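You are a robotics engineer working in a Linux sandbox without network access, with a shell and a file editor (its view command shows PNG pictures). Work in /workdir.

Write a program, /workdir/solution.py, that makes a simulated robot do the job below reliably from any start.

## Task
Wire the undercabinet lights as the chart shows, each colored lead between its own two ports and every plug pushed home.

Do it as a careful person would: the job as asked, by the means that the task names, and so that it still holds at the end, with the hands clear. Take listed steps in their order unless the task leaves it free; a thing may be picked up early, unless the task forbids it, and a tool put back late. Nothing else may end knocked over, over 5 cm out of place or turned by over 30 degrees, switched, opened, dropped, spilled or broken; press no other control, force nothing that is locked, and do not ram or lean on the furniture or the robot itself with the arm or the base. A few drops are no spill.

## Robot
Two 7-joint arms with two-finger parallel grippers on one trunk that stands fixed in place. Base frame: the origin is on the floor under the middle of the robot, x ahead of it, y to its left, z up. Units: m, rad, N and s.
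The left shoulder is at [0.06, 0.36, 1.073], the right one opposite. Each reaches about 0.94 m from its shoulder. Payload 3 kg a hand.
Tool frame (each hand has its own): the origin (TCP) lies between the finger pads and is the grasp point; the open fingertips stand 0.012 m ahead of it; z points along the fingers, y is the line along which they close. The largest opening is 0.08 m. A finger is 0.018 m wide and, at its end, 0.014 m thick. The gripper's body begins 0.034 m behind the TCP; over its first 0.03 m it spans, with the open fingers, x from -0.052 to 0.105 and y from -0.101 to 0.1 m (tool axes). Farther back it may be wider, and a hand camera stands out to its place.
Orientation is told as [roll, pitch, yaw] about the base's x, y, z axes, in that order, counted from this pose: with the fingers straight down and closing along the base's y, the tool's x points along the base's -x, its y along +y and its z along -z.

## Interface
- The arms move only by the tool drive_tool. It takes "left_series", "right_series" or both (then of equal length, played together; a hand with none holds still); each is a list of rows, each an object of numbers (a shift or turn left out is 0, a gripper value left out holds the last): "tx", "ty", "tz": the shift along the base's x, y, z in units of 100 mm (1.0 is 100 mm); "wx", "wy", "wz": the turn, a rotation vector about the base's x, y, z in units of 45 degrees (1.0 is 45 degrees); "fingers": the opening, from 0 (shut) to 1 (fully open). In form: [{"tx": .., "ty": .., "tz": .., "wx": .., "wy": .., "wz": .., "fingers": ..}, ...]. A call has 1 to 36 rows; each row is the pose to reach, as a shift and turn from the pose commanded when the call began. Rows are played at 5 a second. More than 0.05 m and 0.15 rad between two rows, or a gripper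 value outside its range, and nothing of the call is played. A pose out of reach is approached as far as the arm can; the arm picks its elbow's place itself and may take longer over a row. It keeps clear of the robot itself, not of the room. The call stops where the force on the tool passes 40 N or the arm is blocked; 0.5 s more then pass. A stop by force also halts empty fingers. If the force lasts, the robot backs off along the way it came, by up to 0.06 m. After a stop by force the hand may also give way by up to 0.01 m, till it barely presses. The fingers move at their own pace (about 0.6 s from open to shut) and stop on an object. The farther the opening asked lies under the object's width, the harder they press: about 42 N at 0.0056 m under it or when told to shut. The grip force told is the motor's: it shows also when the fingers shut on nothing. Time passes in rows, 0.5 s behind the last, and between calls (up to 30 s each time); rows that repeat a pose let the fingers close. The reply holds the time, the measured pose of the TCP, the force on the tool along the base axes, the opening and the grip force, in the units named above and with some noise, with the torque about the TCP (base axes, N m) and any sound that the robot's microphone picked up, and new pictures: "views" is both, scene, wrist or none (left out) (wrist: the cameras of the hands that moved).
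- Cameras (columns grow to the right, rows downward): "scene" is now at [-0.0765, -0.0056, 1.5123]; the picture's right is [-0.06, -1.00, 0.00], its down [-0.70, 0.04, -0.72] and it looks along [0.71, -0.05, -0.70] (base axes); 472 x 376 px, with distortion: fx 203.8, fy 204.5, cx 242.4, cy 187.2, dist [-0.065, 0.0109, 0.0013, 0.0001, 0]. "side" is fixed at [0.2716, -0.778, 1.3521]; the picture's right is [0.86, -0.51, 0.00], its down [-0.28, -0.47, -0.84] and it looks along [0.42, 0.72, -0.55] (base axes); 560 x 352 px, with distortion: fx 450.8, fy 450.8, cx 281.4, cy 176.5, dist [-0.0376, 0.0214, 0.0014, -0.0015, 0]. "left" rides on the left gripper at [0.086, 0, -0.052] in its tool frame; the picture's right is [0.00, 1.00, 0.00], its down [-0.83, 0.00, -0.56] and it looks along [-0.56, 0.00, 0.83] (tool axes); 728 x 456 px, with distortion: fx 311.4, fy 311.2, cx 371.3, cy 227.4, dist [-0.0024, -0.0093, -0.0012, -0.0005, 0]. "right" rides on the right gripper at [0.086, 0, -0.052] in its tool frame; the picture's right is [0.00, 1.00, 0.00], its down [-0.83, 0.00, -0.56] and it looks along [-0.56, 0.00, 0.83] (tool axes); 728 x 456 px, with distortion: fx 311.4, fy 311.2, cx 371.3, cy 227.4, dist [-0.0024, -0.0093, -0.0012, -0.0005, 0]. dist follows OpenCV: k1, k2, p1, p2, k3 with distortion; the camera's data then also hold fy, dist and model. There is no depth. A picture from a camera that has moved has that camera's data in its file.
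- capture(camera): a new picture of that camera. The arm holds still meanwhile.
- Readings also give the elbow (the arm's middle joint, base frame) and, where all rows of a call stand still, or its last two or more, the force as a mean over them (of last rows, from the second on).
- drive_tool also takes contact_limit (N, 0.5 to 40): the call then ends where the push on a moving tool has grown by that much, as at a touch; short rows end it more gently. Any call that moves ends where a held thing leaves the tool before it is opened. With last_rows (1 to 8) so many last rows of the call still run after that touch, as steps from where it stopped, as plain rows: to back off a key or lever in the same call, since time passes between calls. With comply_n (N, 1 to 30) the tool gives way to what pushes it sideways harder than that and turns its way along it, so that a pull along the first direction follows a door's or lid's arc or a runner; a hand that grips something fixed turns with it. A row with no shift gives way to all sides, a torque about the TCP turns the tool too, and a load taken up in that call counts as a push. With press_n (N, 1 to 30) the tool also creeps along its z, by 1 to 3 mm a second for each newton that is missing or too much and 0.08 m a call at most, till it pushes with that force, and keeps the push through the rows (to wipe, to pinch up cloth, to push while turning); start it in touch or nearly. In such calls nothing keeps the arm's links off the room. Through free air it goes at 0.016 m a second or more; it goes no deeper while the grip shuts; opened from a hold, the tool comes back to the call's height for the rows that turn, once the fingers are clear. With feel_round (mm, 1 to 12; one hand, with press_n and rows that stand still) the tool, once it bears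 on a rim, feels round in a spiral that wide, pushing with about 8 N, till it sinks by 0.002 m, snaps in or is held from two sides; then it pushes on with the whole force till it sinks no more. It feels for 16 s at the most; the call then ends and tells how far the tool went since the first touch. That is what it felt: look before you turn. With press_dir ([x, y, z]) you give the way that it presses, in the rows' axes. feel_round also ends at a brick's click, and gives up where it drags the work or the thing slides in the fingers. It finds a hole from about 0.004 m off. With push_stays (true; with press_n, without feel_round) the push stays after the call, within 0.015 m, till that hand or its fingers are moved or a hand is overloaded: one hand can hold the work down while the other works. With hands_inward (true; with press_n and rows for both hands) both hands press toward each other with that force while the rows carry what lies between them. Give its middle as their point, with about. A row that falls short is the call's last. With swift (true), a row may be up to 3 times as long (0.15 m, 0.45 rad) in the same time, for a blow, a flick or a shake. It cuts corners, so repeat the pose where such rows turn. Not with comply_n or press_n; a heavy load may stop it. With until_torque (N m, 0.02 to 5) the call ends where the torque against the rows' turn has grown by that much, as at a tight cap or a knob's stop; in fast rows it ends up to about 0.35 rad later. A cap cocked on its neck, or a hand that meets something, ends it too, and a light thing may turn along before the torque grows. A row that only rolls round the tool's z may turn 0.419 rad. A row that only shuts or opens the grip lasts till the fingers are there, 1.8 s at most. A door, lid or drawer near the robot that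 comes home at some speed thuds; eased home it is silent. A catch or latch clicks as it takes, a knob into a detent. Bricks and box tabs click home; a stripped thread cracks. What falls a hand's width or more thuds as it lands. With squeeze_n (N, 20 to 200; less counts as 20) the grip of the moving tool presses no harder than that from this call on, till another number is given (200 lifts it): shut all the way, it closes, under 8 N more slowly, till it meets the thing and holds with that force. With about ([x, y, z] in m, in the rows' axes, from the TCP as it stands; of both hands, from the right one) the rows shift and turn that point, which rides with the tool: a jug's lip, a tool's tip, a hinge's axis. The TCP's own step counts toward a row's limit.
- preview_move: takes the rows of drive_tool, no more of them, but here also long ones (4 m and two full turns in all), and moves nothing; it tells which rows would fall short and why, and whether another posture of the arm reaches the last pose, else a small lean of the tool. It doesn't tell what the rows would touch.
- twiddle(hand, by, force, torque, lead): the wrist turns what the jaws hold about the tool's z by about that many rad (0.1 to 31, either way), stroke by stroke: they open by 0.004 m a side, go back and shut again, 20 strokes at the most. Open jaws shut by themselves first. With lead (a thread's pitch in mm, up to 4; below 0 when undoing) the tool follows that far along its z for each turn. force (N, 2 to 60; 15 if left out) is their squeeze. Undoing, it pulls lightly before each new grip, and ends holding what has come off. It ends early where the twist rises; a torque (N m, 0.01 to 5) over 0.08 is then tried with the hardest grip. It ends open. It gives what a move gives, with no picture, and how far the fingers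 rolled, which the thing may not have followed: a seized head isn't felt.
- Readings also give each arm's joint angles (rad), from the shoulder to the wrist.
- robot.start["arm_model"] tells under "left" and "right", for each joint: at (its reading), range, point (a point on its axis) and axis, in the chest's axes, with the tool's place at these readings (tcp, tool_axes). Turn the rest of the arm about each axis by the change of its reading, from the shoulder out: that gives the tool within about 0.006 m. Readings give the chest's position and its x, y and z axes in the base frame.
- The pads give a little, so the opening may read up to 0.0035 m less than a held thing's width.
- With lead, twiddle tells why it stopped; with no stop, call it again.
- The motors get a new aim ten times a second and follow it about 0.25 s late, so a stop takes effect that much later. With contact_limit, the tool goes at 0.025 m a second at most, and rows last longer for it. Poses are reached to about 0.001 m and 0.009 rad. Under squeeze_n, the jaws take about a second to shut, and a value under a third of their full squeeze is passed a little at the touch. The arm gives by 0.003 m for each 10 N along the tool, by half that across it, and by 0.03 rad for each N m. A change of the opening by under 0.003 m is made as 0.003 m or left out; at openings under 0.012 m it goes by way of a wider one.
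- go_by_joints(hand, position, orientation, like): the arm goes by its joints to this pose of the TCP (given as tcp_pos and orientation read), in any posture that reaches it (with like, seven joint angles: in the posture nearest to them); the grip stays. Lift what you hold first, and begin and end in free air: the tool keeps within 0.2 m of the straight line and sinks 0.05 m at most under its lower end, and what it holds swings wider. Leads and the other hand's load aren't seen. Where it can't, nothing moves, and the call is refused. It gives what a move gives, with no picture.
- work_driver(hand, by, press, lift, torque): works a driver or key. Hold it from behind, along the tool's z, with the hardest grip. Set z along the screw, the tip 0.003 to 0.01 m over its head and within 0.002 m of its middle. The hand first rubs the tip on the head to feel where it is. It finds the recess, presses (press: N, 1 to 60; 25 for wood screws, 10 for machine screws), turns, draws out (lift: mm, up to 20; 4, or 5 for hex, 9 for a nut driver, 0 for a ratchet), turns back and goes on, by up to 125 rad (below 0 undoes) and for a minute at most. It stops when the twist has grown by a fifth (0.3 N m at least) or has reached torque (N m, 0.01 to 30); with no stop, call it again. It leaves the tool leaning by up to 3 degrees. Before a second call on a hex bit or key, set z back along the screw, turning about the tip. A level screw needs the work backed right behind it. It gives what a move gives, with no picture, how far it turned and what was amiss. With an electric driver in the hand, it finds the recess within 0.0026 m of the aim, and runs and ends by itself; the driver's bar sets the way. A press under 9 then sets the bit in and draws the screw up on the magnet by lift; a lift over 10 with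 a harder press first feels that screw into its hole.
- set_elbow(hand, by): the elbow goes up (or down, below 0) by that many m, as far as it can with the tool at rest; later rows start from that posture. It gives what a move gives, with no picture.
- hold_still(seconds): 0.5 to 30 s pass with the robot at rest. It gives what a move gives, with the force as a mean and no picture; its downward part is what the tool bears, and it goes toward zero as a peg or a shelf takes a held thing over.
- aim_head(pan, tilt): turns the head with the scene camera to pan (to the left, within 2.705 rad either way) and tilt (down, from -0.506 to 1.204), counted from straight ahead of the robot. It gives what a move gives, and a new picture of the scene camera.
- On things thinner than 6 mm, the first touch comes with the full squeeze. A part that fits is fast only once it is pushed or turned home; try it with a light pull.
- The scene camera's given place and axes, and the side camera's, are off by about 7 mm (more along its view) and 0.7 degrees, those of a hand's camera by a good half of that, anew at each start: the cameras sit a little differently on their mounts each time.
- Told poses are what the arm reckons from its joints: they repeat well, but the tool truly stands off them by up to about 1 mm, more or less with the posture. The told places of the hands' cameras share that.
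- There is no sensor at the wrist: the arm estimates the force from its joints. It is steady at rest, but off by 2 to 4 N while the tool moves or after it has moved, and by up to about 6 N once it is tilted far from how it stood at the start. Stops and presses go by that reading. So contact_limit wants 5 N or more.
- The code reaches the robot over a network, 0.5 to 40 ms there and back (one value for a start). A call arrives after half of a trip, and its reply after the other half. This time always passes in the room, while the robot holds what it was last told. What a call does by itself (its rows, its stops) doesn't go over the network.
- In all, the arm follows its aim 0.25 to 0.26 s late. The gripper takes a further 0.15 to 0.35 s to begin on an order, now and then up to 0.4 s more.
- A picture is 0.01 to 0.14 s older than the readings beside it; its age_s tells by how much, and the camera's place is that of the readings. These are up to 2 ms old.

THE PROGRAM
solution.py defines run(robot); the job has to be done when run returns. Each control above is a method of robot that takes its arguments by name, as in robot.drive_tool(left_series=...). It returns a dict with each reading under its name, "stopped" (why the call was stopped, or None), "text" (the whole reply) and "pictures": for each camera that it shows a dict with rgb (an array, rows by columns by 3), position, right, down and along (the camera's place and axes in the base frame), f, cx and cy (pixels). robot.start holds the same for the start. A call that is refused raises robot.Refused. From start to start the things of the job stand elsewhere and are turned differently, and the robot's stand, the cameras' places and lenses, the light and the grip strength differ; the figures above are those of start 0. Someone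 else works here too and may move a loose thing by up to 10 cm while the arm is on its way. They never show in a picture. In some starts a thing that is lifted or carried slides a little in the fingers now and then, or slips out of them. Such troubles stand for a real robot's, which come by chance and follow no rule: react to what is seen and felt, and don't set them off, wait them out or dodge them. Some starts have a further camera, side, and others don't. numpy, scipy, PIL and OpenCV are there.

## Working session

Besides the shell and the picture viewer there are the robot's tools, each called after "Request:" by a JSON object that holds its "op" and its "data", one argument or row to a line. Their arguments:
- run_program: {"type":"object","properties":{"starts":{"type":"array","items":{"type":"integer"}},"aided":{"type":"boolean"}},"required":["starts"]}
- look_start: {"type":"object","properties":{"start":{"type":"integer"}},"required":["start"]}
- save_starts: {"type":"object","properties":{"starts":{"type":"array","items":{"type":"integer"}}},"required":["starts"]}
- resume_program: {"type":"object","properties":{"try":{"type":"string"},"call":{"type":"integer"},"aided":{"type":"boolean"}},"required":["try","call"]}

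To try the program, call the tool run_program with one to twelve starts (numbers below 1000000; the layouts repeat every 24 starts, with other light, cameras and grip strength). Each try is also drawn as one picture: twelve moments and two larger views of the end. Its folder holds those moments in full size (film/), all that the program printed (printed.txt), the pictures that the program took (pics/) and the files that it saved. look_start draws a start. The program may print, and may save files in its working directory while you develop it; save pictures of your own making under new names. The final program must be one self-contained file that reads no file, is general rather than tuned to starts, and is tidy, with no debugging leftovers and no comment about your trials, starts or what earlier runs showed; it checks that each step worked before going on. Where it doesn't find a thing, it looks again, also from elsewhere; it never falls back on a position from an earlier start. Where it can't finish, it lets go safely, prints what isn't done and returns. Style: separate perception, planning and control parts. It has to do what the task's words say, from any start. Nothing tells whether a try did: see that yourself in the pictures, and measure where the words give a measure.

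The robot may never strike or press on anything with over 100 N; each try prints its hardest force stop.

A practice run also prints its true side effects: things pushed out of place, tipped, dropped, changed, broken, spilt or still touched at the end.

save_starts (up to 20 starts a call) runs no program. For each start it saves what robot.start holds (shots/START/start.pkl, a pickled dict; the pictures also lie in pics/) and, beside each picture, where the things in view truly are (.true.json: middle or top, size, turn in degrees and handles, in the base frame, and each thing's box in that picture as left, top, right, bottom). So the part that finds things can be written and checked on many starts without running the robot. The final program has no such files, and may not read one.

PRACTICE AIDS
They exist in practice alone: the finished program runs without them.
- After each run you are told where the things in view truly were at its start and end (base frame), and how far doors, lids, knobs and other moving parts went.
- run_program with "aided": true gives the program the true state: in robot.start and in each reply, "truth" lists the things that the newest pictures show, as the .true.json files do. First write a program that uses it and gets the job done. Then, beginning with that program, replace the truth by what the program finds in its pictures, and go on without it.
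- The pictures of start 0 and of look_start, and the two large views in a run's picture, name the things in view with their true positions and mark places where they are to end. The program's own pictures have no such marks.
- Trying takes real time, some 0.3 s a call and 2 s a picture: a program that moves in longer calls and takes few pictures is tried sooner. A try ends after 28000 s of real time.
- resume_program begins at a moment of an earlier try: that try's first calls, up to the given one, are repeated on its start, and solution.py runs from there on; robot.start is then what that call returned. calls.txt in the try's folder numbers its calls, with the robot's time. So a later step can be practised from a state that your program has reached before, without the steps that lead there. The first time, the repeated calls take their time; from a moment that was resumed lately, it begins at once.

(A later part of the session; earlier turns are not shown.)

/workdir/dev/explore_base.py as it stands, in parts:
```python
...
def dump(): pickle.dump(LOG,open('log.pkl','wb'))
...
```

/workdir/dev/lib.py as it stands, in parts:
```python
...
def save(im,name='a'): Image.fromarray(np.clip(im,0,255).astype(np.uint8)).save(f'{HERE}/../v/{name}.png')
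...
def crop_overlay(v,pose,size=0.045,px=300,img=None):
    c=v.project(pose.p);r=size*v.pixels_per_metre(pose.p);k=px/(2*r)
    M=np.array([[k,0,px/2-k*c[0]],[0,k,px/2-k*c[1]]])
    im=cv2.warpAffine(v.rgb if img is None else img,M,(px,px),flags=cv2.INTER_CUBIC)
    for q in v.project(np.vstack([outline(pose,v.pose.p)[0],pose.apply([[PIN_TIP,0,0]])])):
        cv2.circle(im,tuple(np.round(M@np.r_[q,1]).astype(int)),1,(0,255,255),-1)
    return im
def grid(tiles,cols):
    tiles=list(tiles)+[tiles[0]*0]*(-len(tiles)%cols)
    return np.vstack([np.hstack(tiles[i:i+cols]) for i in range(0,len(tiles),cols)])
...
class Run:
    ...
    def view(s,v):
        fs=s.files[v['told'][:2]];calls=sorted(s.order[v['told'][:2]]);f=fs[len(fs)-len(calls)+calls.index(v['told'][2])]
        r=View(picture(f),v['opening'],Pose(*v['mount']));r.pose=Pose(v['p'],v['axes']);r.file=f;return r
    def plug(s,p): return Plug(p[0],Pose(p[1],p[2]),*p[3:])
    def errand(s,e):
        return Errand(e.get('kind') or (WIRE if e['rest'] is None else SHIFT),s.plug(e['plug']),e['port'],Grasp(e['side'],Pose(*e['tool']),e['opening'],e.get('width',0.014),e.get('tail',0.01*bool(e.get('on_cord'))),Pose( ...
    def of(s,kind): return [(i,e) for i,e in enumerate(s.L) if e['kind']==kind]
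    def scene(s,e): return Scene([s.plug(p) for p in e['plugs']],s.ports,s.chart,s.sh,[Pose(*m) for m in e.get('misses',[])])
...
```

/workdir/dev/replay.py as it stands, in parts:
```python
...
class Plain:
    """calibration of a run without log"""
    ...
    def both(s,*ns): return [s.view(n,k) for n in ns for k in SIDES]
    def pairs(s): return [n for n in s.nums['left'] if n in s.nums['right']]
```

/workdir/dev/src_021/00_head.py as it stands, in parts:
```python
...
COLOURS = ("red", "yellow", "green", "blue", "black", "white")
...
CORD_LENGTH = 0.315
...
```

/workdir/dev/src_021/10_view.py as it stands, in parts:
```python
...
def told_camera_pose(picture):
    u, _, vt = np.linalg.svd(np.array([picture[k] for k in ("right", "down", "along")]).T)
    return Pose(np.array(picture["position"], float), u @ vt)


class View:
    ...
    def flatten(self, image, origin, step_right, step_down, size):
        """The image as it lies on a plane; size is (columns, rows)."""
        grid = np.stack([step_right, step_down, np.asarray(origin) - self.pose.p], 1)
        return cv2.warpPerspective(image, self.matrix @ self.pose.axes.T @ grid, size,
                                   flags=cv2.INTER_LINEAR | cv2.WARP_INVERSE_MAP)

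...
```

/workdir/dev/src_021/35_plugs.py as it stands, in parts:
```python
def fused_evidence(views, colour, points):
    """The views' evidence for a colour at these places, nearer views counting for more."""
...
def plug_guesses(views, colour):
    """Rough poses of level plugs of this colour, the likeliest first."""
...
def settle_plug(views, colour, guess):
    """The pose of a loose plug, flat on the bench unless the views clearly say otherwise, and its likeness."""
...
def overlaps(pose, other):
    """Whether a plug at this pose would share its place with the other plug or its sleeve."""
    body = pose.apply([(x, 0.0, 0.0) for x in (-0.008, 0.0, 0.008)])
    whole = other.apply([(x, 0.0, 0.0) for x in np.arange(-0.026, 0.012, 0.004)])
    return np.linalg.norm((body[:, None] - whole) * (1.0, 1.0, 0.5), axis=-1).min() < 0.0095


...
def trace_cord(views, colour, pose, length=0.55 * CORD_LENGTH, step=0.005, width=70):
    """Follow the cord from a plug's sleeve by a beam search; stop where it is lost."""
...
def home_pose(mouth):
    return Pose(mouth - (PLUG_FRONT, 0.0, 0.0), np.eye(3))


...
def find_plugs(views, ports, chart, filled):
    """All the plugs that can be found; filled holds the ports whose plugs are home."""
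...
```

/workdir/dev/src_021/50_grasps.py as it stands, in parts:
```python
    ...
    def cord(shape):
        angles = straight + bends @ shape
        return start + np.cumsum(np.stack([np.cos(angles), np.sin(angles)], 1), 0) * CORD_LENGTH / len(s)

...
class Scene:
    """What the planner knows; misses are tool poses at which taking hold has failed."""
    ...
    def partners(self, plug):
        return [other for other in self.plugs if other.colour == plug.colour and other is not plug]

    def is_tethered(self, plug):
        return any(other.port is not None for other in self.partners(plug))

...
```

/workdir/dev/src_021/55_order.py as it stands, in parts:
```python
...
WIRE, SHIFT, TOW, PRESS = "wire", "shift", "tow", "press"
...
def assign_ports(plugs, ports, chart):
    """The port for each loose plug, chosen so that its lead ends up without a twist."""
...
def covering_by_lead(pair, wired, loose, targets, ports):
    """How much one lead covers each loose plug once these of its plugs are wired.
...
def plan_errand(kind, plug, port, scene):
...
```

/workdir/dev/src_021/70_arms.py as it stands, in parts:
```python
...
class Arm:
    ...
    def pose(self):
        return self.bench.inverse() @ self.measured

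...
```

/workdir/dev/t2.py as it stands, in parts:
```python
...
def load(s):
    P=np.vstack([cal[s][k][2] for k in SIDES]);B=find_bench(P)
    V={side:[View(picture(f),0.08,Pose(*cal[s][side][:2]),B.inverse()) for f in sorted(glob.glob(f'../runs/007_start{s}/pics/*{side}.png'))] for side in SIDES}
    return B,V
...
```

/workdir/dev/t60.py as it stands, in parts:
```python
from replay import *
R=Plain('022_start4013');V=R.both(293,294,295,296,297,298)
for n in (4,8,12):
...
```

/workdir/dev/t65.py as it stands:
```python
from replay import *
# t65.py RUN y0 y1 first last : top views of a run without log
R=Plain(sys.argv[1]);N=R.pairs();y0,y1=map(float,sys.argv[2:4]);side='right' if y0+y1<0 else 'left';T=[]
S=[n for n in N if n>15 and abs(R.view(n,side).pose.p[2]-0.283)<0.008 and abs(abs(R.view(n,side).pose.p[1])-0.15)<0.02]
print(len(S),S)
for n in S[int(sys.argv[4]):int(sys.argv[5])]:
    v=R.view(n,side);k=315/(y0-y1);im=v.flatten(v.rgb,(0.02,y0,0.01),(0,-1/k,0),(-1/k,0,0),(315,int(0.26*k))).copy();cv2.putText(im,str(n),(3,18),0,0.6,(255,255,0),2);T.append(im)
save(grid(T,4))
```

```bash
cd /workdir/dev; cat > t67.py <<'EOF'
from replay import *
R=Plain('022_start4013');N=R.pairs();print(N[-26:])
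for n in (152,211,227,245,254,264,273,283,293):
    V=R.both(n,N[N.index(n)+1]);taken=[home_pose(R.ports[9])]
    G=[g for g in plug_guesses(V,'white')[:12] if not overlaps(g,taken[0])]
    F=sorted([settle_plug(V,'white',g) for g in G],key=lambda e:-e[1])
    print(n,len(G),[((p.p*1000).round().tolist(),round(np.degrees(p.heading)),round(l,2)) for p,l in F[:3]],'trace',len(trace_cord(V,'white',taken[0],CORD_LENGTH)))
    if n>200:
        plugs=find_plugs(V,R.ports,R.chart,set(range(12))-{10});sc=Scene(plugs,R.ports,R.chart,R.sh,[])
        for p in plugs:
            if p.port is None: print('    ',p.hidden,len(p.cord),[(k,round(plan_errand(k,p,10,sc).cost,1)) for k in (WIRE,SHIFT,TOW)])
EOF
python t67.py | sed 's/np.float64//g'
```

```text
[213, 214, 215, 216, 227, 228, 229, 230, 231, 233, 245, 246, 254, 255, 264, 265, 273, 275, 283, 284, 293, 294, 295, 296, 297, 298]
152 0 [] trace 64
211 1 [([-94.0, -153.0, 33.0], 130, np.float32(0.0))] trace 64
     True 32 [('wire', 1000.0), ('shift', (9.4)), ('tow', (10.0))]
227 2 [([-91.0, -176.0, 10.0], 55, (0.19)), ([-93.0, -177.0, 17.0], -122, (0.11))] trace 64
     True 32 [('wire', 1000.0), ('shift', (9.0)), ('tow', (10.0))]
245 2 [([-70.0, -176.0, 10.0], 42, (0.13)), ([-71.0, -175.0, 16.0], 45, (0.13))] trace 11
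254 2 [([-68.0, -175.0, 15.0], 41, (0.36)), ([-69.0, -177.0, 8.0], 39, (0.16))] trace 11
     False 36 [('wire', 1000.0), ('shift', (3.7)), ('tow', (7.0))]
264 3 [([-69.0, -172.0, 16.0], 31, (0.34)), ([-98.0, -203.0, 25.0], 8, np.float32(0.0)), ([-82.0, -170.0, 24.0], 138, np.float32(0.0))] trace 11
     False 36 [('wire', (11.1)), ('shift', (4.5)), ('tow', (7.6))]
273 1 [([-70.0, -172.0, 17.0], 34, (0.28))] trace 11
     False 36 [('wire', (11.2)), ('shift', (5.5)), ('tow', (7.7))]
283 3 [([-69.0, -172.0, 15.0], 32, (0.3)), ([-101.0, -200.0, 21.0], 12, (0.1)), ([-84.0, -171.0, 26.0], 142, np.float32(0.0))] trace 11
     False 36 [('wire', (11.5)), ('shift', (5.6)), ('tow', (7.3))]
293 2 [([-99.0, -202.0, 19.0], 17, np.float32(0.0)), ([-83.0, -170.0, 26.0], 139, np.float32(0.0))] trace 12
```

```bash
cd /workdir/dev; cat > t68.py <<'EOF'
from lib import *
from multiprocessing import Pool
def one(name):
    R=Run(name);out=[];S=R.of('survey')
    for k,((i,e),(j,f)) in enumerate(zip(S,S[1:])):
        if not e['errand'] or not any(x['kind']=='push' and x['ok'] for x in R.L[i:j]): continue
        er=R.errand(e['errand']);sc=R.scene(e);after=R.scene(f);A=er.plug;V=None
        for B in sc.plugs:
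            if B.port is not None or B.colour==A.colour: continue
            near=(np.linalg.norm(A.cord[:,None,:2]-B.cord[None,:,:2],axis=-1)<0.007).any(1)
            if not near.any(): continue
            cand=[p for p in after.plugs if p.colour==B.colour and p.port is None]
            if not cand: moved=0.2;B2=None
            else: B2=min(cand,key=lambda p:np.linalg.norm(p.pose.p-B.pose.p));moved=np.linalg.norm(B2.pose.p-B.pose.p)
            V=V or [R.view(v) for v in e['views'][:4]]
            ev=fused_evidence(V,A.colour,A.cord)[near].min()
            travel=R.ports[er.port,1]-A.pose.p[1];over=(B.pose.p[1]-A.pose.p[1])*np.sign(travel)
            t=assign_ports(after.plugs,R.ports,R.chart);c1=plan_errand(WIRE,B2,t[B2],after).cost if B2 in t else 99
            t=assign_ports(sc.plugs,R.ports,R.chart);c0=plan_errand(WIRE,B,t[B],sc).cost
            out.append((name[:3]+'_'+name[-4:],k,A.colour,er.port,B.colour,t[B],near.argmax(),round(ev,1),round(1000*abs(travel)),round(1000*over),round(1000*moved),round(c0,1),round(c1,1),sc.is_tethered(B)))
    return out
if __name__=='__main__':
    with Pool(2) as P: A=sum(P.map(one,[os.path.basename(d) for d in sorted(glob.glob('../runs/01[3568]_*')+glob.glob('../runs/021_*'))]),[])
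    print(len(A))
    for a in sorted(A,key=lambda a:a[7]):
        if 0<a[9]<a[8]+20: print(*a)
    print()
    for a in sorted(A,key=lambda a:a[7]):
        if not 0<a[9]<a[8]+20 and a[10]>20: print(*a)
EOF
time python t68.py
```

```text
185
021_3005 4 green 8 white 10 10 -0.9 165 55 82 0.3 60.1 True
018_3005 4 green 8 white 10 10 -0.8 164 56 89 0.3 39.5 True
015_2028 3 green 8 white 10 9 -0.5 142 44 59 0.3 11.6 False
015_2030 2 black 4 blue 7 13 -0.4 96 55 50 2.4 9.6 False
016_3009 4 blue 5 red 2 0 -0.4 82 39 92 4.4 21.7 True
015_2033 11 yellow 3 red 0 6 -0.3 120 55 43 1.7 1000.0 True
015_2036 14 black 4 blue 5 8 -0.3 126 67 65 0.6 10.2 True
016_3012 2 green 8 white 10 9 -0.3 143 44 58 0.4 15.5 False
018_3014 2 black 4 blue 7 13 -0.3 95 55 50 2.3 9.6 False
013_1010 12 yellow 3 red 2 10 -0.2 145 96 39 0.5 10.2 True
013_1015 8 red 0 yellow 1 11 -0.2 80 84 3 0.9 9.8 True
016_3001 12 red 0 yellow 1 12 -0.2 97 72 1 0.8 5.3 True
016_3002 12 yellow 3 red 2 10 -0.2 145 96 39 0.5 10.3 True
016_3017 11 yellow 3 red 0 6 -0.2 122 57 94 2.8 1000.0 True
016_3017 13 red 0 yellow 1 13 -0.2 88 60 1 1000.0 1000.0 True
016_3023 3 yellow 3 red 0 13 -0.2 130 63 41 0.3 0.3 True
013_1011 11 red 0 yellow 1 14 -0.1 68 82 3 0.7 9.7 True
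013_1020 1 yellow 3 red 0 12 0.2 128 48 7 0.5 0.4 True
013_1021 11 yellow 3 red 0 6 0.3 167 177 49 1000.0 1000.0 True
016_3001 5 blue 7 black 4 13 0.4 147 51 4 0.6 0.6 False
015_2025 8 black 4 blue 7 6 0.7 175 110 16 9.4 9.4 True
013_1017 5 green 11 white 10 6 0.8 155 22 0 0.4 0.4 False
013_1010 11 red 0 yellow 3 17 0.9 88 52 1 2.6 0.6 False
013_1014 2 red 2 yellow 3 21 0.9 50 60 8 0.5 7.2 True
013_1019 7 blue 7 black 4 18 0.9 123 59 6 2.5 2.6 True
015_2036 6 green 8 white 10 19 0.9 130 64 1 2.7 0.8 False
015_2037 5 blue 7 black 6 11 0.9 149 60 0 0.5 0.5 False
016_3002 11 red 0 yellow 3 17 0.9 88 52 1 9.4 0.3 False
016_3004 10 black 4 blue 5 30 0.9 67 14 0 0.5 9.5 True
016_3009 7 green 11 white 10 6 0.9 155 22 0 0.3 0.3 False
016_3022 10 yellow 3 red 0 19 0.9 139 69 0 0.7 0.7 True
018_3005 7 red 0 yellow 1 17 0.9 77 26 0 0.3 9.3 True
018_3006 2 yellow 1 red 0 11 0.9 127 68 0 9.3 0.3 False
018_3011 8 blue 7 black 4 18 0.9 123 60 7 2.2 2.7 True
018_3018 4 red 0 yellow 1 16 0.9 88 40 1 0.3 0.3 True
018_3021 3 blue 7 black 6 11 0.9 149 60 0 0.5 0.5 False
021_3003 10 yellow 3 red 0 16 0.9 175 115 5 9.5 9.5 True
021_3005 5 yellow 3 red 0 26 0.9 102 1 8 9.3 0.3 True
021_3005 7 red 0 yellow 1 20 0.9 78 25 0 0.3 3.3 True
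013_1017 1 red 2 blue 5 0 1.0 183 93 5 0.4 0.6 True

015_2025 7 white 10 green 11 29 -0.9 35 -29 33 9.3 9.4 False
013_1016 2 white 9 black 6 13 -0.8 24 -45 52 0.3 2.2 False
018_3008 1 white 9 black 6 13 -0.7 25 -45 50 0.3 1.5 False
015_2036 7 white 10 green 11 6 -0.5 55 106 46 0.3 1.3 True
013_1016 7 black 4 blue 7 3 -0.4 164 -69 61 0.4 0.3 True
016_3009 0 blue 7 red 0 32 -0.4 148 -22 57 4.0 0.3 False
013_1017 0 blue 7 red 2 32 -0.3 148 -23 57 4.0 0.4 False
013_1021 10 red 2 yellow 3 16 -0.2 25 -104 24 9.2 0.6 False
015_2028 5 blue 7 red 0 29 -0.2 148 -170 26 0.4 0.9 False
018_3010 4 red 0 blue 5 34 -0.2 142 -82 56 2.6 0.5 False
018_3021 10 black 6 blue 5 16 -0.2 44 -131 25 2.1 9.0 True
021_3010 9 red 2 blue 5 13 -0.2 25 74 56 9.4 9.7 False
016_3012 5 red 2 blue 5 16 -0.1 25 -83 70 104.0 1000.0 True
013_1018 5 red 0 blue 5 34 -0.0 143 -83 56 2.6 0.5 False
015_2026 5 red 0 blue 5 34 0.0 141 -83 55 2.6 0.5 False
021_3010 4 red 0 blue 5 34 0.0 142 -82 57 2.6 0.5 False
015_2025 9 black 6 blue 7 13 0.5 65 164 27 9.4 3.9 True
021_3003 11 yellow 1 red 0 19 0.8 76 128 27 9.5 104.5 True
013_1016 4 red 2 yellow 3 14 0.9 31 91 33 9.4 105.1 True
015_2028 8 red 0 blue 5 34 1.0 129 -248 49 9.4 9.8 True
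real	0m16.273s
user	0m27.302s
sys	0m3.426s
```

```bash
cd /workdir/dev; cat > t69.py <<'EOF'
from replay import *
from multiprocessing import Pool
def pinch(views,colour,mouth):
    a=np.linspace(-2.2,2.2,23);ring=mouth+np.stack([np.full_like(a,-0.002),0.0095*np.sin(a),0.0095*np.cos(a)],1)
    return max(fused_evidence(views,c,ring).max() for c in COLOURS[:4] if c!=colour)
def one(name):
    if name.startswith('022'):
        R=Plain(name);N=R.pairs()
        if name.endswith('4013'): return []
        V=R.both(*N[-4:-2]);W=R.both(*N[-2:])
    else:
        R=Run(name);V=[R.view(v) for v in R.of('survey')[-1][1]['views'][:4]];W=[R.view(v) for v in R.of('inspect')[-1][1]['views']] if R.of('inspect') else V
    return [(round(float(pinch(V,c,m)),2),round(float(pinch(W,c,m)),2),name[:3]+name[-4:],k) for k,(c,m) in enumerate(zip(R.chart,R.ports))]
if __name__=='__main__':
    with Pool(2) as P: A=sum(P.map(one,[os.path.basename(d) for d in sorted(glob.glob('../runs/01[68]_*')+glob.glob('../runs/02[12]_*'))]),[])
    print(len(A),sorted(A)[::-1][:10],sorted(A,key=lambda a:-a[1])[:10])
EOF
time python t69.py
```

```text
468 [(0.8, 0.96, '0224015', 4), (0.28, 0.93, '0224011', 1), (0.04, 0.06, '0183013', 11), (0.04, -0.02, '0183005', 11), (0.03, 0.08, '0163022', 11), (0.03, 0.07, '0163001', 11), (0.03, 0.06, '0183007', 11), (0.03, 0.06, '0183003', 11), (0.02, 0.05, '0213003', 11), (0.02, 0.04, '0224019', 11)] [(0.8, 0.96, '0224015', 4), (0.28, 0.93, '0224011', 1), (-0.92, 0.46, '0183005', 10), (-0.4, 0.45, '0213005', 1), (-0.19, 0.38, '0183005', 9), (-0.03, 0.1, '0224012', 11), (0.03, 0.08, '0163022', 11), (0.03, 0.07, '0163001', 11), (-0.0, 0.07, '0163012', 11), (0.01, 0.07, '0163017', 11)]
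real	0m31.356s
user	0m55.854s
sys	0m2.439s
```

```bash
cd /workdir/dev; cat > t70.py <<'EOF'
from replay import *
T=[]
for name,port in (('022_start4011',1),('022_start4012',4)):
    R=Plain(name);N=R.pairs();V=R.both(*N[-4:])
    T+=[crop_overlay(v,home_pose(R.ports[port]),0.06,310)[::-1,::-1] for v in V[::2]]
save(grid(T,4))
EOF
python t70.py; python t65.py 022_start4011 0.36 -0.06 0 40; cp ../v/a.png ../v/b.png; python t70.py
```

```text
1 [238]
```

View /workdir/v/a.png

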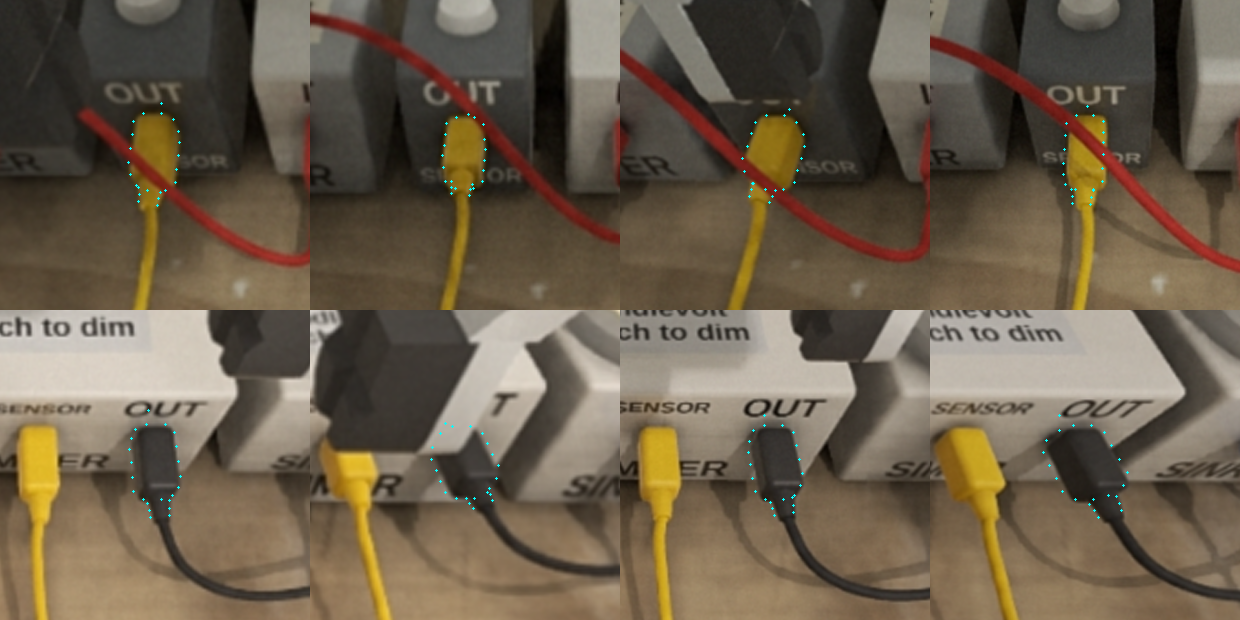

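View /workdir/v/b.png

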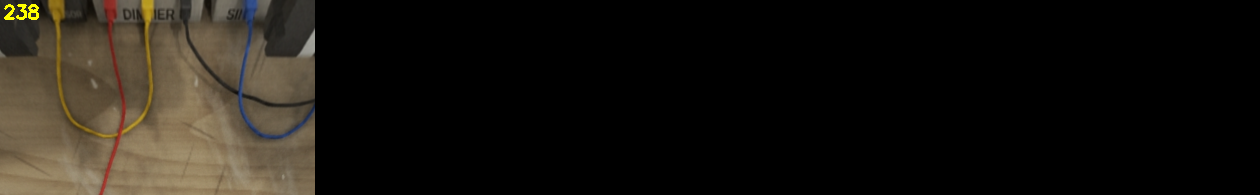

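```bash
cd /workdir/dev; cat > t65.py <<'EOF'
from replay import *
# t65.py RUN y0 y1 first last : top views of a run without log
R=Plain(sys.argv[1]);N=R.pairs();y0,y1=map(float,sys.argv[2:4]);side='right' if y0+y1<0 else 'left';T=[]
cam=lambda n:json.load(open(R.dir+f'/pics/{n:03d}_{side}.json'))
S=[n for n in N if n>15 and abs(cam(n)['along'][0]-0.327)<0.03 and cam(n)['position'][2]>1.0]
print(len(S),S)
for n in S[int(sys.argv[4]):int(sys.argv[5])]:
    v=R.view(n,side);k=315/(y0-y1);im=v.flatten(v.rgb,(0.02,y0,0.01),(0,-1/k,0),(-1/k,0,0),(315,int(0.26*k))).copy();cv2.putText(im,str(n),(3,18),0,0.6,(255,255,0),2);T.append(im)
save(grid(T,4))
EOF
python t65.py 022_start4011 0.42 0.0 0 40
```

```text
27 [27, 44, 59, 75, 91, 106, 122, 137, 152, 167, 182, 194, 206, 221, 235, 251, 271, 281, 290, 300, 310, 319, 338, 356, 366, 374, 388]
```

View /workdir/v/a.png

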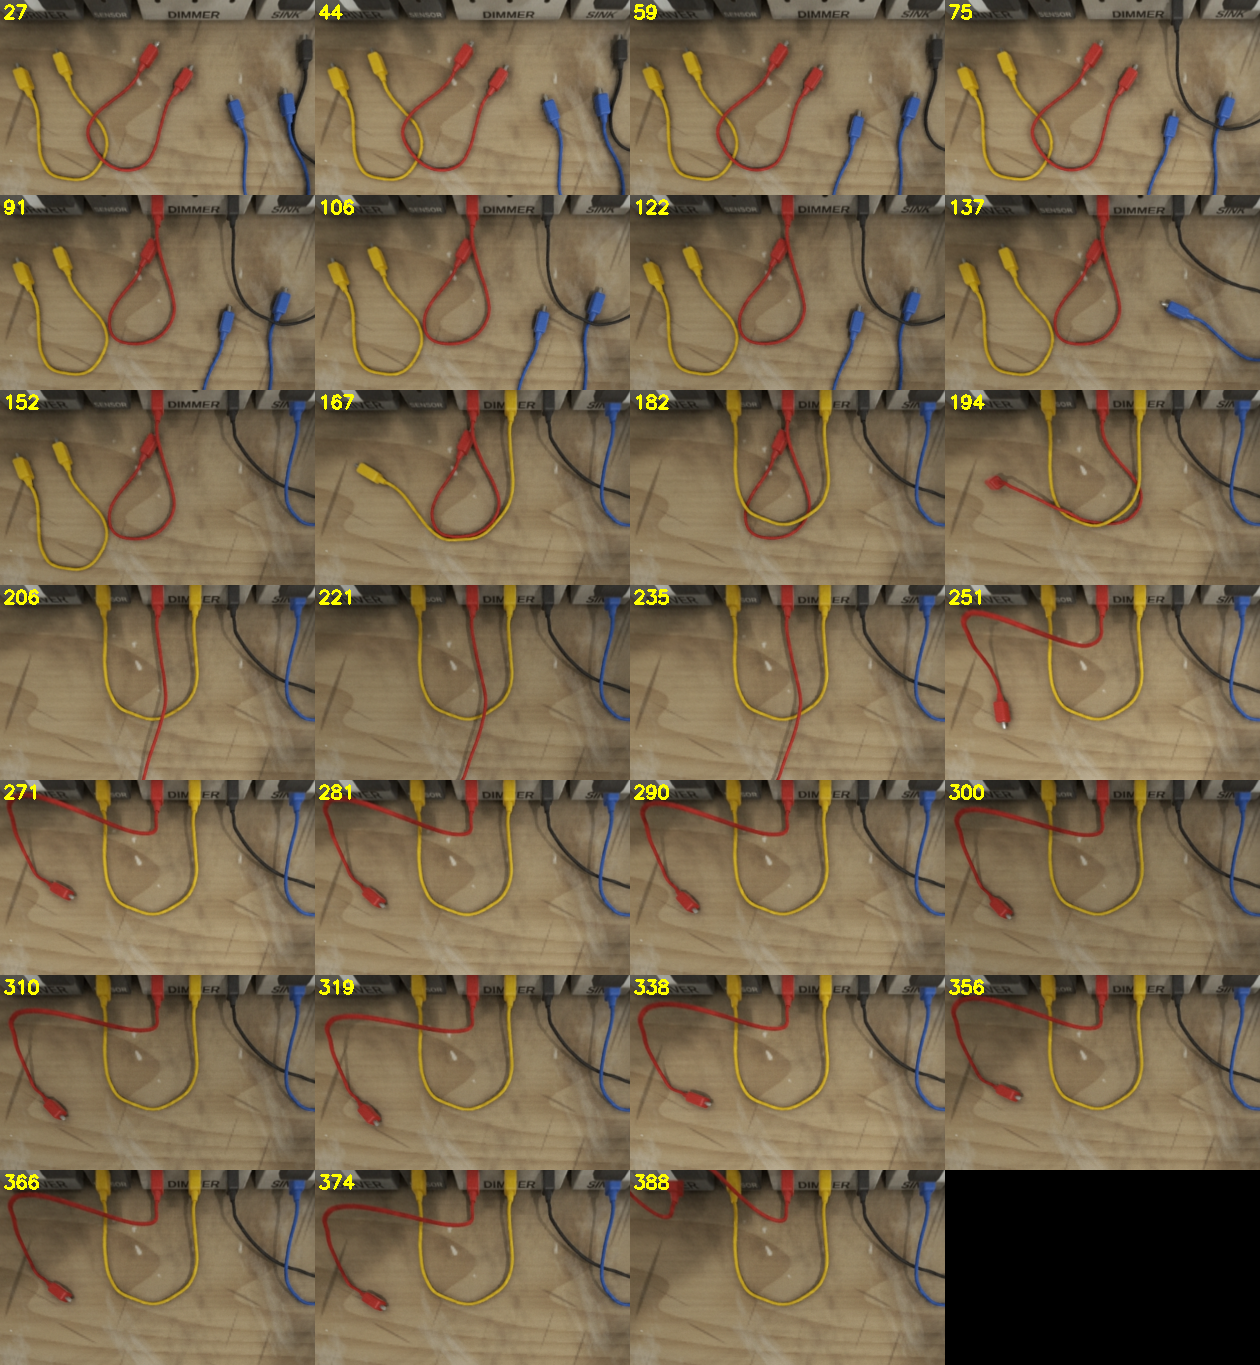

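```bash
cd /workdir/dev; cat > t71.py <<'EOF'
from lib import *
from multiprocessing import Pool
def one(name):
    R=Run(name);out=[];S=R.of('survey')
    for k,((i,e),(j,f)) in enumerate(zip(S,S[1:])):
        if not e['errand'] or not any(x['kind']=='push' and x['ok'] for x in R.L[i:j]): continue
        er=R.errand(e['errand']);sc=R.scene(e);after=R.scene(f)
        if er.kind!=WIRE: continue
        A=min([p for p in sc.plugs if p.colour==er.plug.colour],key=lambda p:np.linalg.norm(p.pose.p-er.plug.pose.p));t=assign_ports(sc.plugs,R.ports,R.chart);t2=assign_ports(after.plugs,R.ports,R.chart)
        pair=[A,*sc.partners(A)]
        for B in t:
            if B is A: continue
            cov=covering_by_lead(pair,{A}|{p for p in pair if p.port is not None and 0},[B],t,R.ports)[0]
            B2=next((p for p in t2 if t2[p]==t[B]),None)
            if B2 is None: continue
            later=[x['errand']['kind'][0]+('c' if x['errand'].get('tail') else '') for _,x in S[k+1:] if x['errand'] and x['errand']['port']==t[B]]
            if cov>0.3 or B in pair:
                c0=plan_errand(WIRE,B,t[B],sc).cost;c1=plan_errand(WIRE,B2,t[B],after).cost
                sh=plan_errand(SHIFT,B,t[B],sc) if cov>0.3 else None
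                inward=(B.pose.p[1]-R.ports[er.port,1])*np.sign(R.ports[t[B],1]-R.ports[er.port,1])
                out.append((B in pair,name[:3]+'_'+name[-4:],k,er.port,t[B],round(float(cov),1),round(1000*inward),round(c0,1),round(c1,1),sh and round(sh.cost,1),sh and sh.grasp and int(sh.grasp.on_cord),' '.join(later)))
    return out
if __name__=='__main__':
    with Pool(2) as P: A=sum(P.map(one,[os.path.basename(d) for d in sorted(glob.glob('../runs/01[68]_*')+glob.glob('../runs/021_*'))]),[])
    pickle.dump(A,open('/tmp/cov.pkl','wb'))
    print('own',sum(a[0] for a in A))
    for a in sorted(A,key=lambda a:a[6]):
        if a[0] and (a[5]>0.3 or a[8]>4): print(*a[1:])
    print('other')
    for a in sorted(A,key=lambda a:a[5]):
        if not a[0] and a[8]>4 and a[7]<4: print(*a[1:])
    print(sum(not a[0] for a in A))
EOF
time python t71.py
```

```text
own 168
021_3010 14 5 7 1.0 -147 1000.0 110.6 10.0 0 tc tc w p
016_3019 12 6 4 1.0 -19 9.6 0.5 3.2 1 w
018_3016 1 6 4 1.0 -4 0.6 9.7 2.5 0 sc w
016_3022 4 6 4 0.9 -1 0.6 0.6 2.4 0 sc w
018_3011 2 6 4 0.8 1 0.6 2.4 2.6 0 sc w
016_3015 11 6 4 0.8 2 0.4 0.4 2.3 0 w
018_3008 2 2 0 0.8 2 0.3 0.4 2.4 0 s w
018_3013 0 9 10 0.8 2 0.7 9.6 2.8 0 sc w
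018_3005 10 6 4 0.7 5 0.4 3.1 2.3 0 w
018_3018 6 6 4 0.7 5 0.4 9.3 2.5 0 sc s w s w
021_3005 9 6 4 0.7 5 0.3 2.7 2.3 0 w p
016_3017 1 5 7 0.6 6 0.3 3.3 2.5 0 sc s w
016_3000 10 9 10 0.4 12 1.4 104.4 3.3 1 tc tc w
018_3007 11 6 4 0.4 13 15.0 15.5 4.0 1 sc w
018_3010 12 1 3 0.4 13 7.8 2.1 4.0 0 w
018_3007 5 5 7 0.4 14 0.3 3.1 2.5 0 w
018_3003 3 2 0 0.3 16 0.5 9.5 None None sc w
021_3003 3 2 0 0.3 16 0.5 9.5 None None sc w p
016_3015 6 9 10 0.0 25 0.4 9.4 None None sc w w
016_3001 7 6 4 0.0 51 9.6 9.6 None None sc w
018_3005 1 2 0 0.0 56 9.3 9.3 None None w
021_3005 1 2 0 0.0 56 9.3 9.3 None None w p
018_3006 10 11 8 0.0 68 9.7 9.3 None None sc w
018_3014 7 5 7 0.0 68 0.6 9.6 None None tc w
018_3007 2 10 9 0.0 119 0.9 9.3 None None sc w
018_3014 12 0 2 0.0 130 0.3 5.5 None None sc w
018_3013 4 7 5 0.0 167 9.4 9.4 None None sc w
018_3006 3 0 2 0.0 177 9.4 9.4 None None sc w
016_3012 4 7 5 0.0 184 9.9 104.0 None None tc w
016_3002 12 3 1 0.0 199 9.3 10.4 None None sc sc w
021_3010 11 3 1 0.0 203 9.3 9.9 None None sc w p
018_3016 10 3 1 0.0 223 0.3 4.4 None None s w
016_3009 8 4 6 0.0 230 8.6 10.6 None None sc w
018_3008 7 4 6 0.0 246 1.6 10.4 None None tc w
016_3000 8 3 1 0.0 253 0.3 9.8 None None tc tc sc sc w
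021_3000 8 3 1 0.0 253 0.3 6.3 None None w p
018_3010 8 7 5 0.0 293 9.3 10.4 None None w
016_3009 3 0 2 0.0 321 0.4 4.4 None None s w
other
016_3002 12 3 2 0.4 49 0.5 10.3 2.5 0 sc s w
016_3004 10 4 5 0.4 53 0.5 9.5 2.8 0 sc w
018_3007 11 6 7 0.4 -42 3.1 7.6 3.8 1 w
018_3010 6 4 2 0.4 31 2.0 24.9 5.1 1 sc sc w w
021_3010 6 4 2 0.4 34 2.1 26.5 4.8 1 sc w p
016_3009 4 5 6 0.5 153 2.9 6.1 4.4 0 sc w
016_3012 3 11 10 0.5 177 2.5 15.5 3.6 0 sc w w
018_3013 1 4 7 0.5 76 2.6 6.3 4.6 0 sc w
018_3021 1 10 8 0.5 -36 0.4 4.5 2.6 0 w
016_3001 6 5 4 0.6 -27 0.6 9.6 2.2 0 sc w
016_3001 12 0 1 0.6 25 0.8 5.3 3.2 0 sc w
018_3016 6 0 3 0.6 6 0.4 4.2 2.7 0 w
016_3001 1 10 8 0.9 0 0.4 9.4 2.5 0 sc w
016_3002 11 0 1 0.9 -20 0.3 9.3 2.2 0 sc sc w
016_3009 0 7 4 0.9 24 0.6 9.6 2.3 0 w
016_3012 0 4 5 0.9 15 0.9 9.9 4.2 0 tc w
018_3013 1 4 5 0.9 20 0.4 9.4 2.3 0 sc w
018_3014 2 4 5 0.9 -15 0.4 13.6 3.2 0 w
018_3005 7 0 1 1.0 52 0.3 9.3 2.8 0 sc w
79
real	0m9.131s
user	0m15.741s
sys	0m0.709s
```

```bash
cd /workdir/dev; python - <<'EOF'
import pickle
A=pickle.load(open('/tmp/cov.pkl','rb'))
print([(a[6],a[7],a[8],a[-1]) for a in sorted(A,key=lambda a:a[6]) if a[0] and 10<a[6]<60].__repr__().replace('np.float64',''))
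EOF
cat t47.py
```

```text
[(12, (1.4), (104.4), 'tc tc w'), (13, (15.0), (15.5), 'sc w'), (13, (7.8), (2.1), 'w'), (14, (0.3), (3.1), 'w'), (16, (0.5), (9.5), 'sc w'), (16, (0.3), (0.8), 'sc w'), (16, (0.5), (9.5), 'sc w p'), (18, (2.6), (3.4), 'w'), (20, (0.3), (0.4), 'w'), (21, (0.4), (3.0), 'sc w'), (21, (0.4), (0.7), 'w'), (21, (0.4), (0.4), 'sc w'), (22, (0.3), (0.3), 's w'), (24, (0.9), (1.6), 'w'), (25, (0.6), (1.1), 's w'), (25, (0.4), (9.4), 'sc w w'), (25, (0.4), (1.7), 'w'), (26, (0.3), (0.3), 'w'), (30, (0.3), (0.3), 'w'), (31, (0.3), (0.7), 'w'), (31, (0.3), (0.3), 'w'), (31, (0.3), (0.3), 'w p'), (33, (0.7), (2.2), 'sc sc w w w'), (34, (0.3), (0.3), 'w'), (34, (0.3), (0.3), 'sc w'), (36, (0.4), (1.2), 'w'), (38, (0.5), (0.8), 'w'), (39, (0.6), (0.6), 'w'), (39, (0.6), (0.6), 'w p'), (40, (0.3), (0.4), 'w'), (45, (0.3), (0.3), 'w'), (47, (0.4), (0.4), 'w'), (47, (0.4), (0.4), 'w p'), (48, (0.3), (0.4), 'w'), (49, (0.3), (0.4), 'w'), (49, (0.5), (0.5), 'w'), (49, (0.5), (0.5), 'w p'), (51, (9.6), (9.6), 'sc w'), (52, (0.3), (0.3), 'w'), (54, (0.8), (0.4), 'w'), (56, (9.3), (9.3), 'w'), (56, (9.3), (9.3), 'w p'), (57, (0.3), (0.3), 'w')]
from lib import *
from multiprocessing import Pool
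def one(name):
    R=Run(name);S=R.of('survey');rows=[]
    for n,(i,e) in enumerate(S):
        E=e['errand']
        if not E or E['rest'] is None: continue
        sc=R.scene(e);old=R.errand(E)
        new=next_errand(sc,tries_of(e))
        same=new and new.kind==old.kind and new.port==old.port and new.rest is not None and np.linalg.norm(new.rest.p-old.rest.p)<0.012
        if same: rows.append((None,None));continue
        lab='%s:%d'%(name[9:],n);tiles=[]
        for x in (old,new):
            tv=topview(sc.plugs,R.ports,x,1200);c=np.clip(int((0.5-old.plug.pose.p[1])*1200),260,940)
            tv=cv2.resize(tv[:340,c-260:c+260],(290,190),interpolation=cv2.INTER_AREA);cv2.putText(tv,lab+' '+(x.kind if x else '-'),(5,184),0,0.45,(255,255,255),1);tiles.append(tv)
        rows.append(('%s  %s\n        %s'%(lab,el(old)[:60],(el(new) or '')[:60]),np.hstack(tiles)))
    return rows
names=[os.path.basename(d) for d in sorted(glob.glob('../runs/%s_*'%sys.argv[1])) if os.path.exists(d+'/log.pkl')]
with Pool(2) as P: rows=sum(P.map(one,names),[])
print(len(rows),'moves');rows=[r for r in rows if r[0]]
for r in rows: print(r[0])
save(grid([r[1] for r in rows][:24],3))
```

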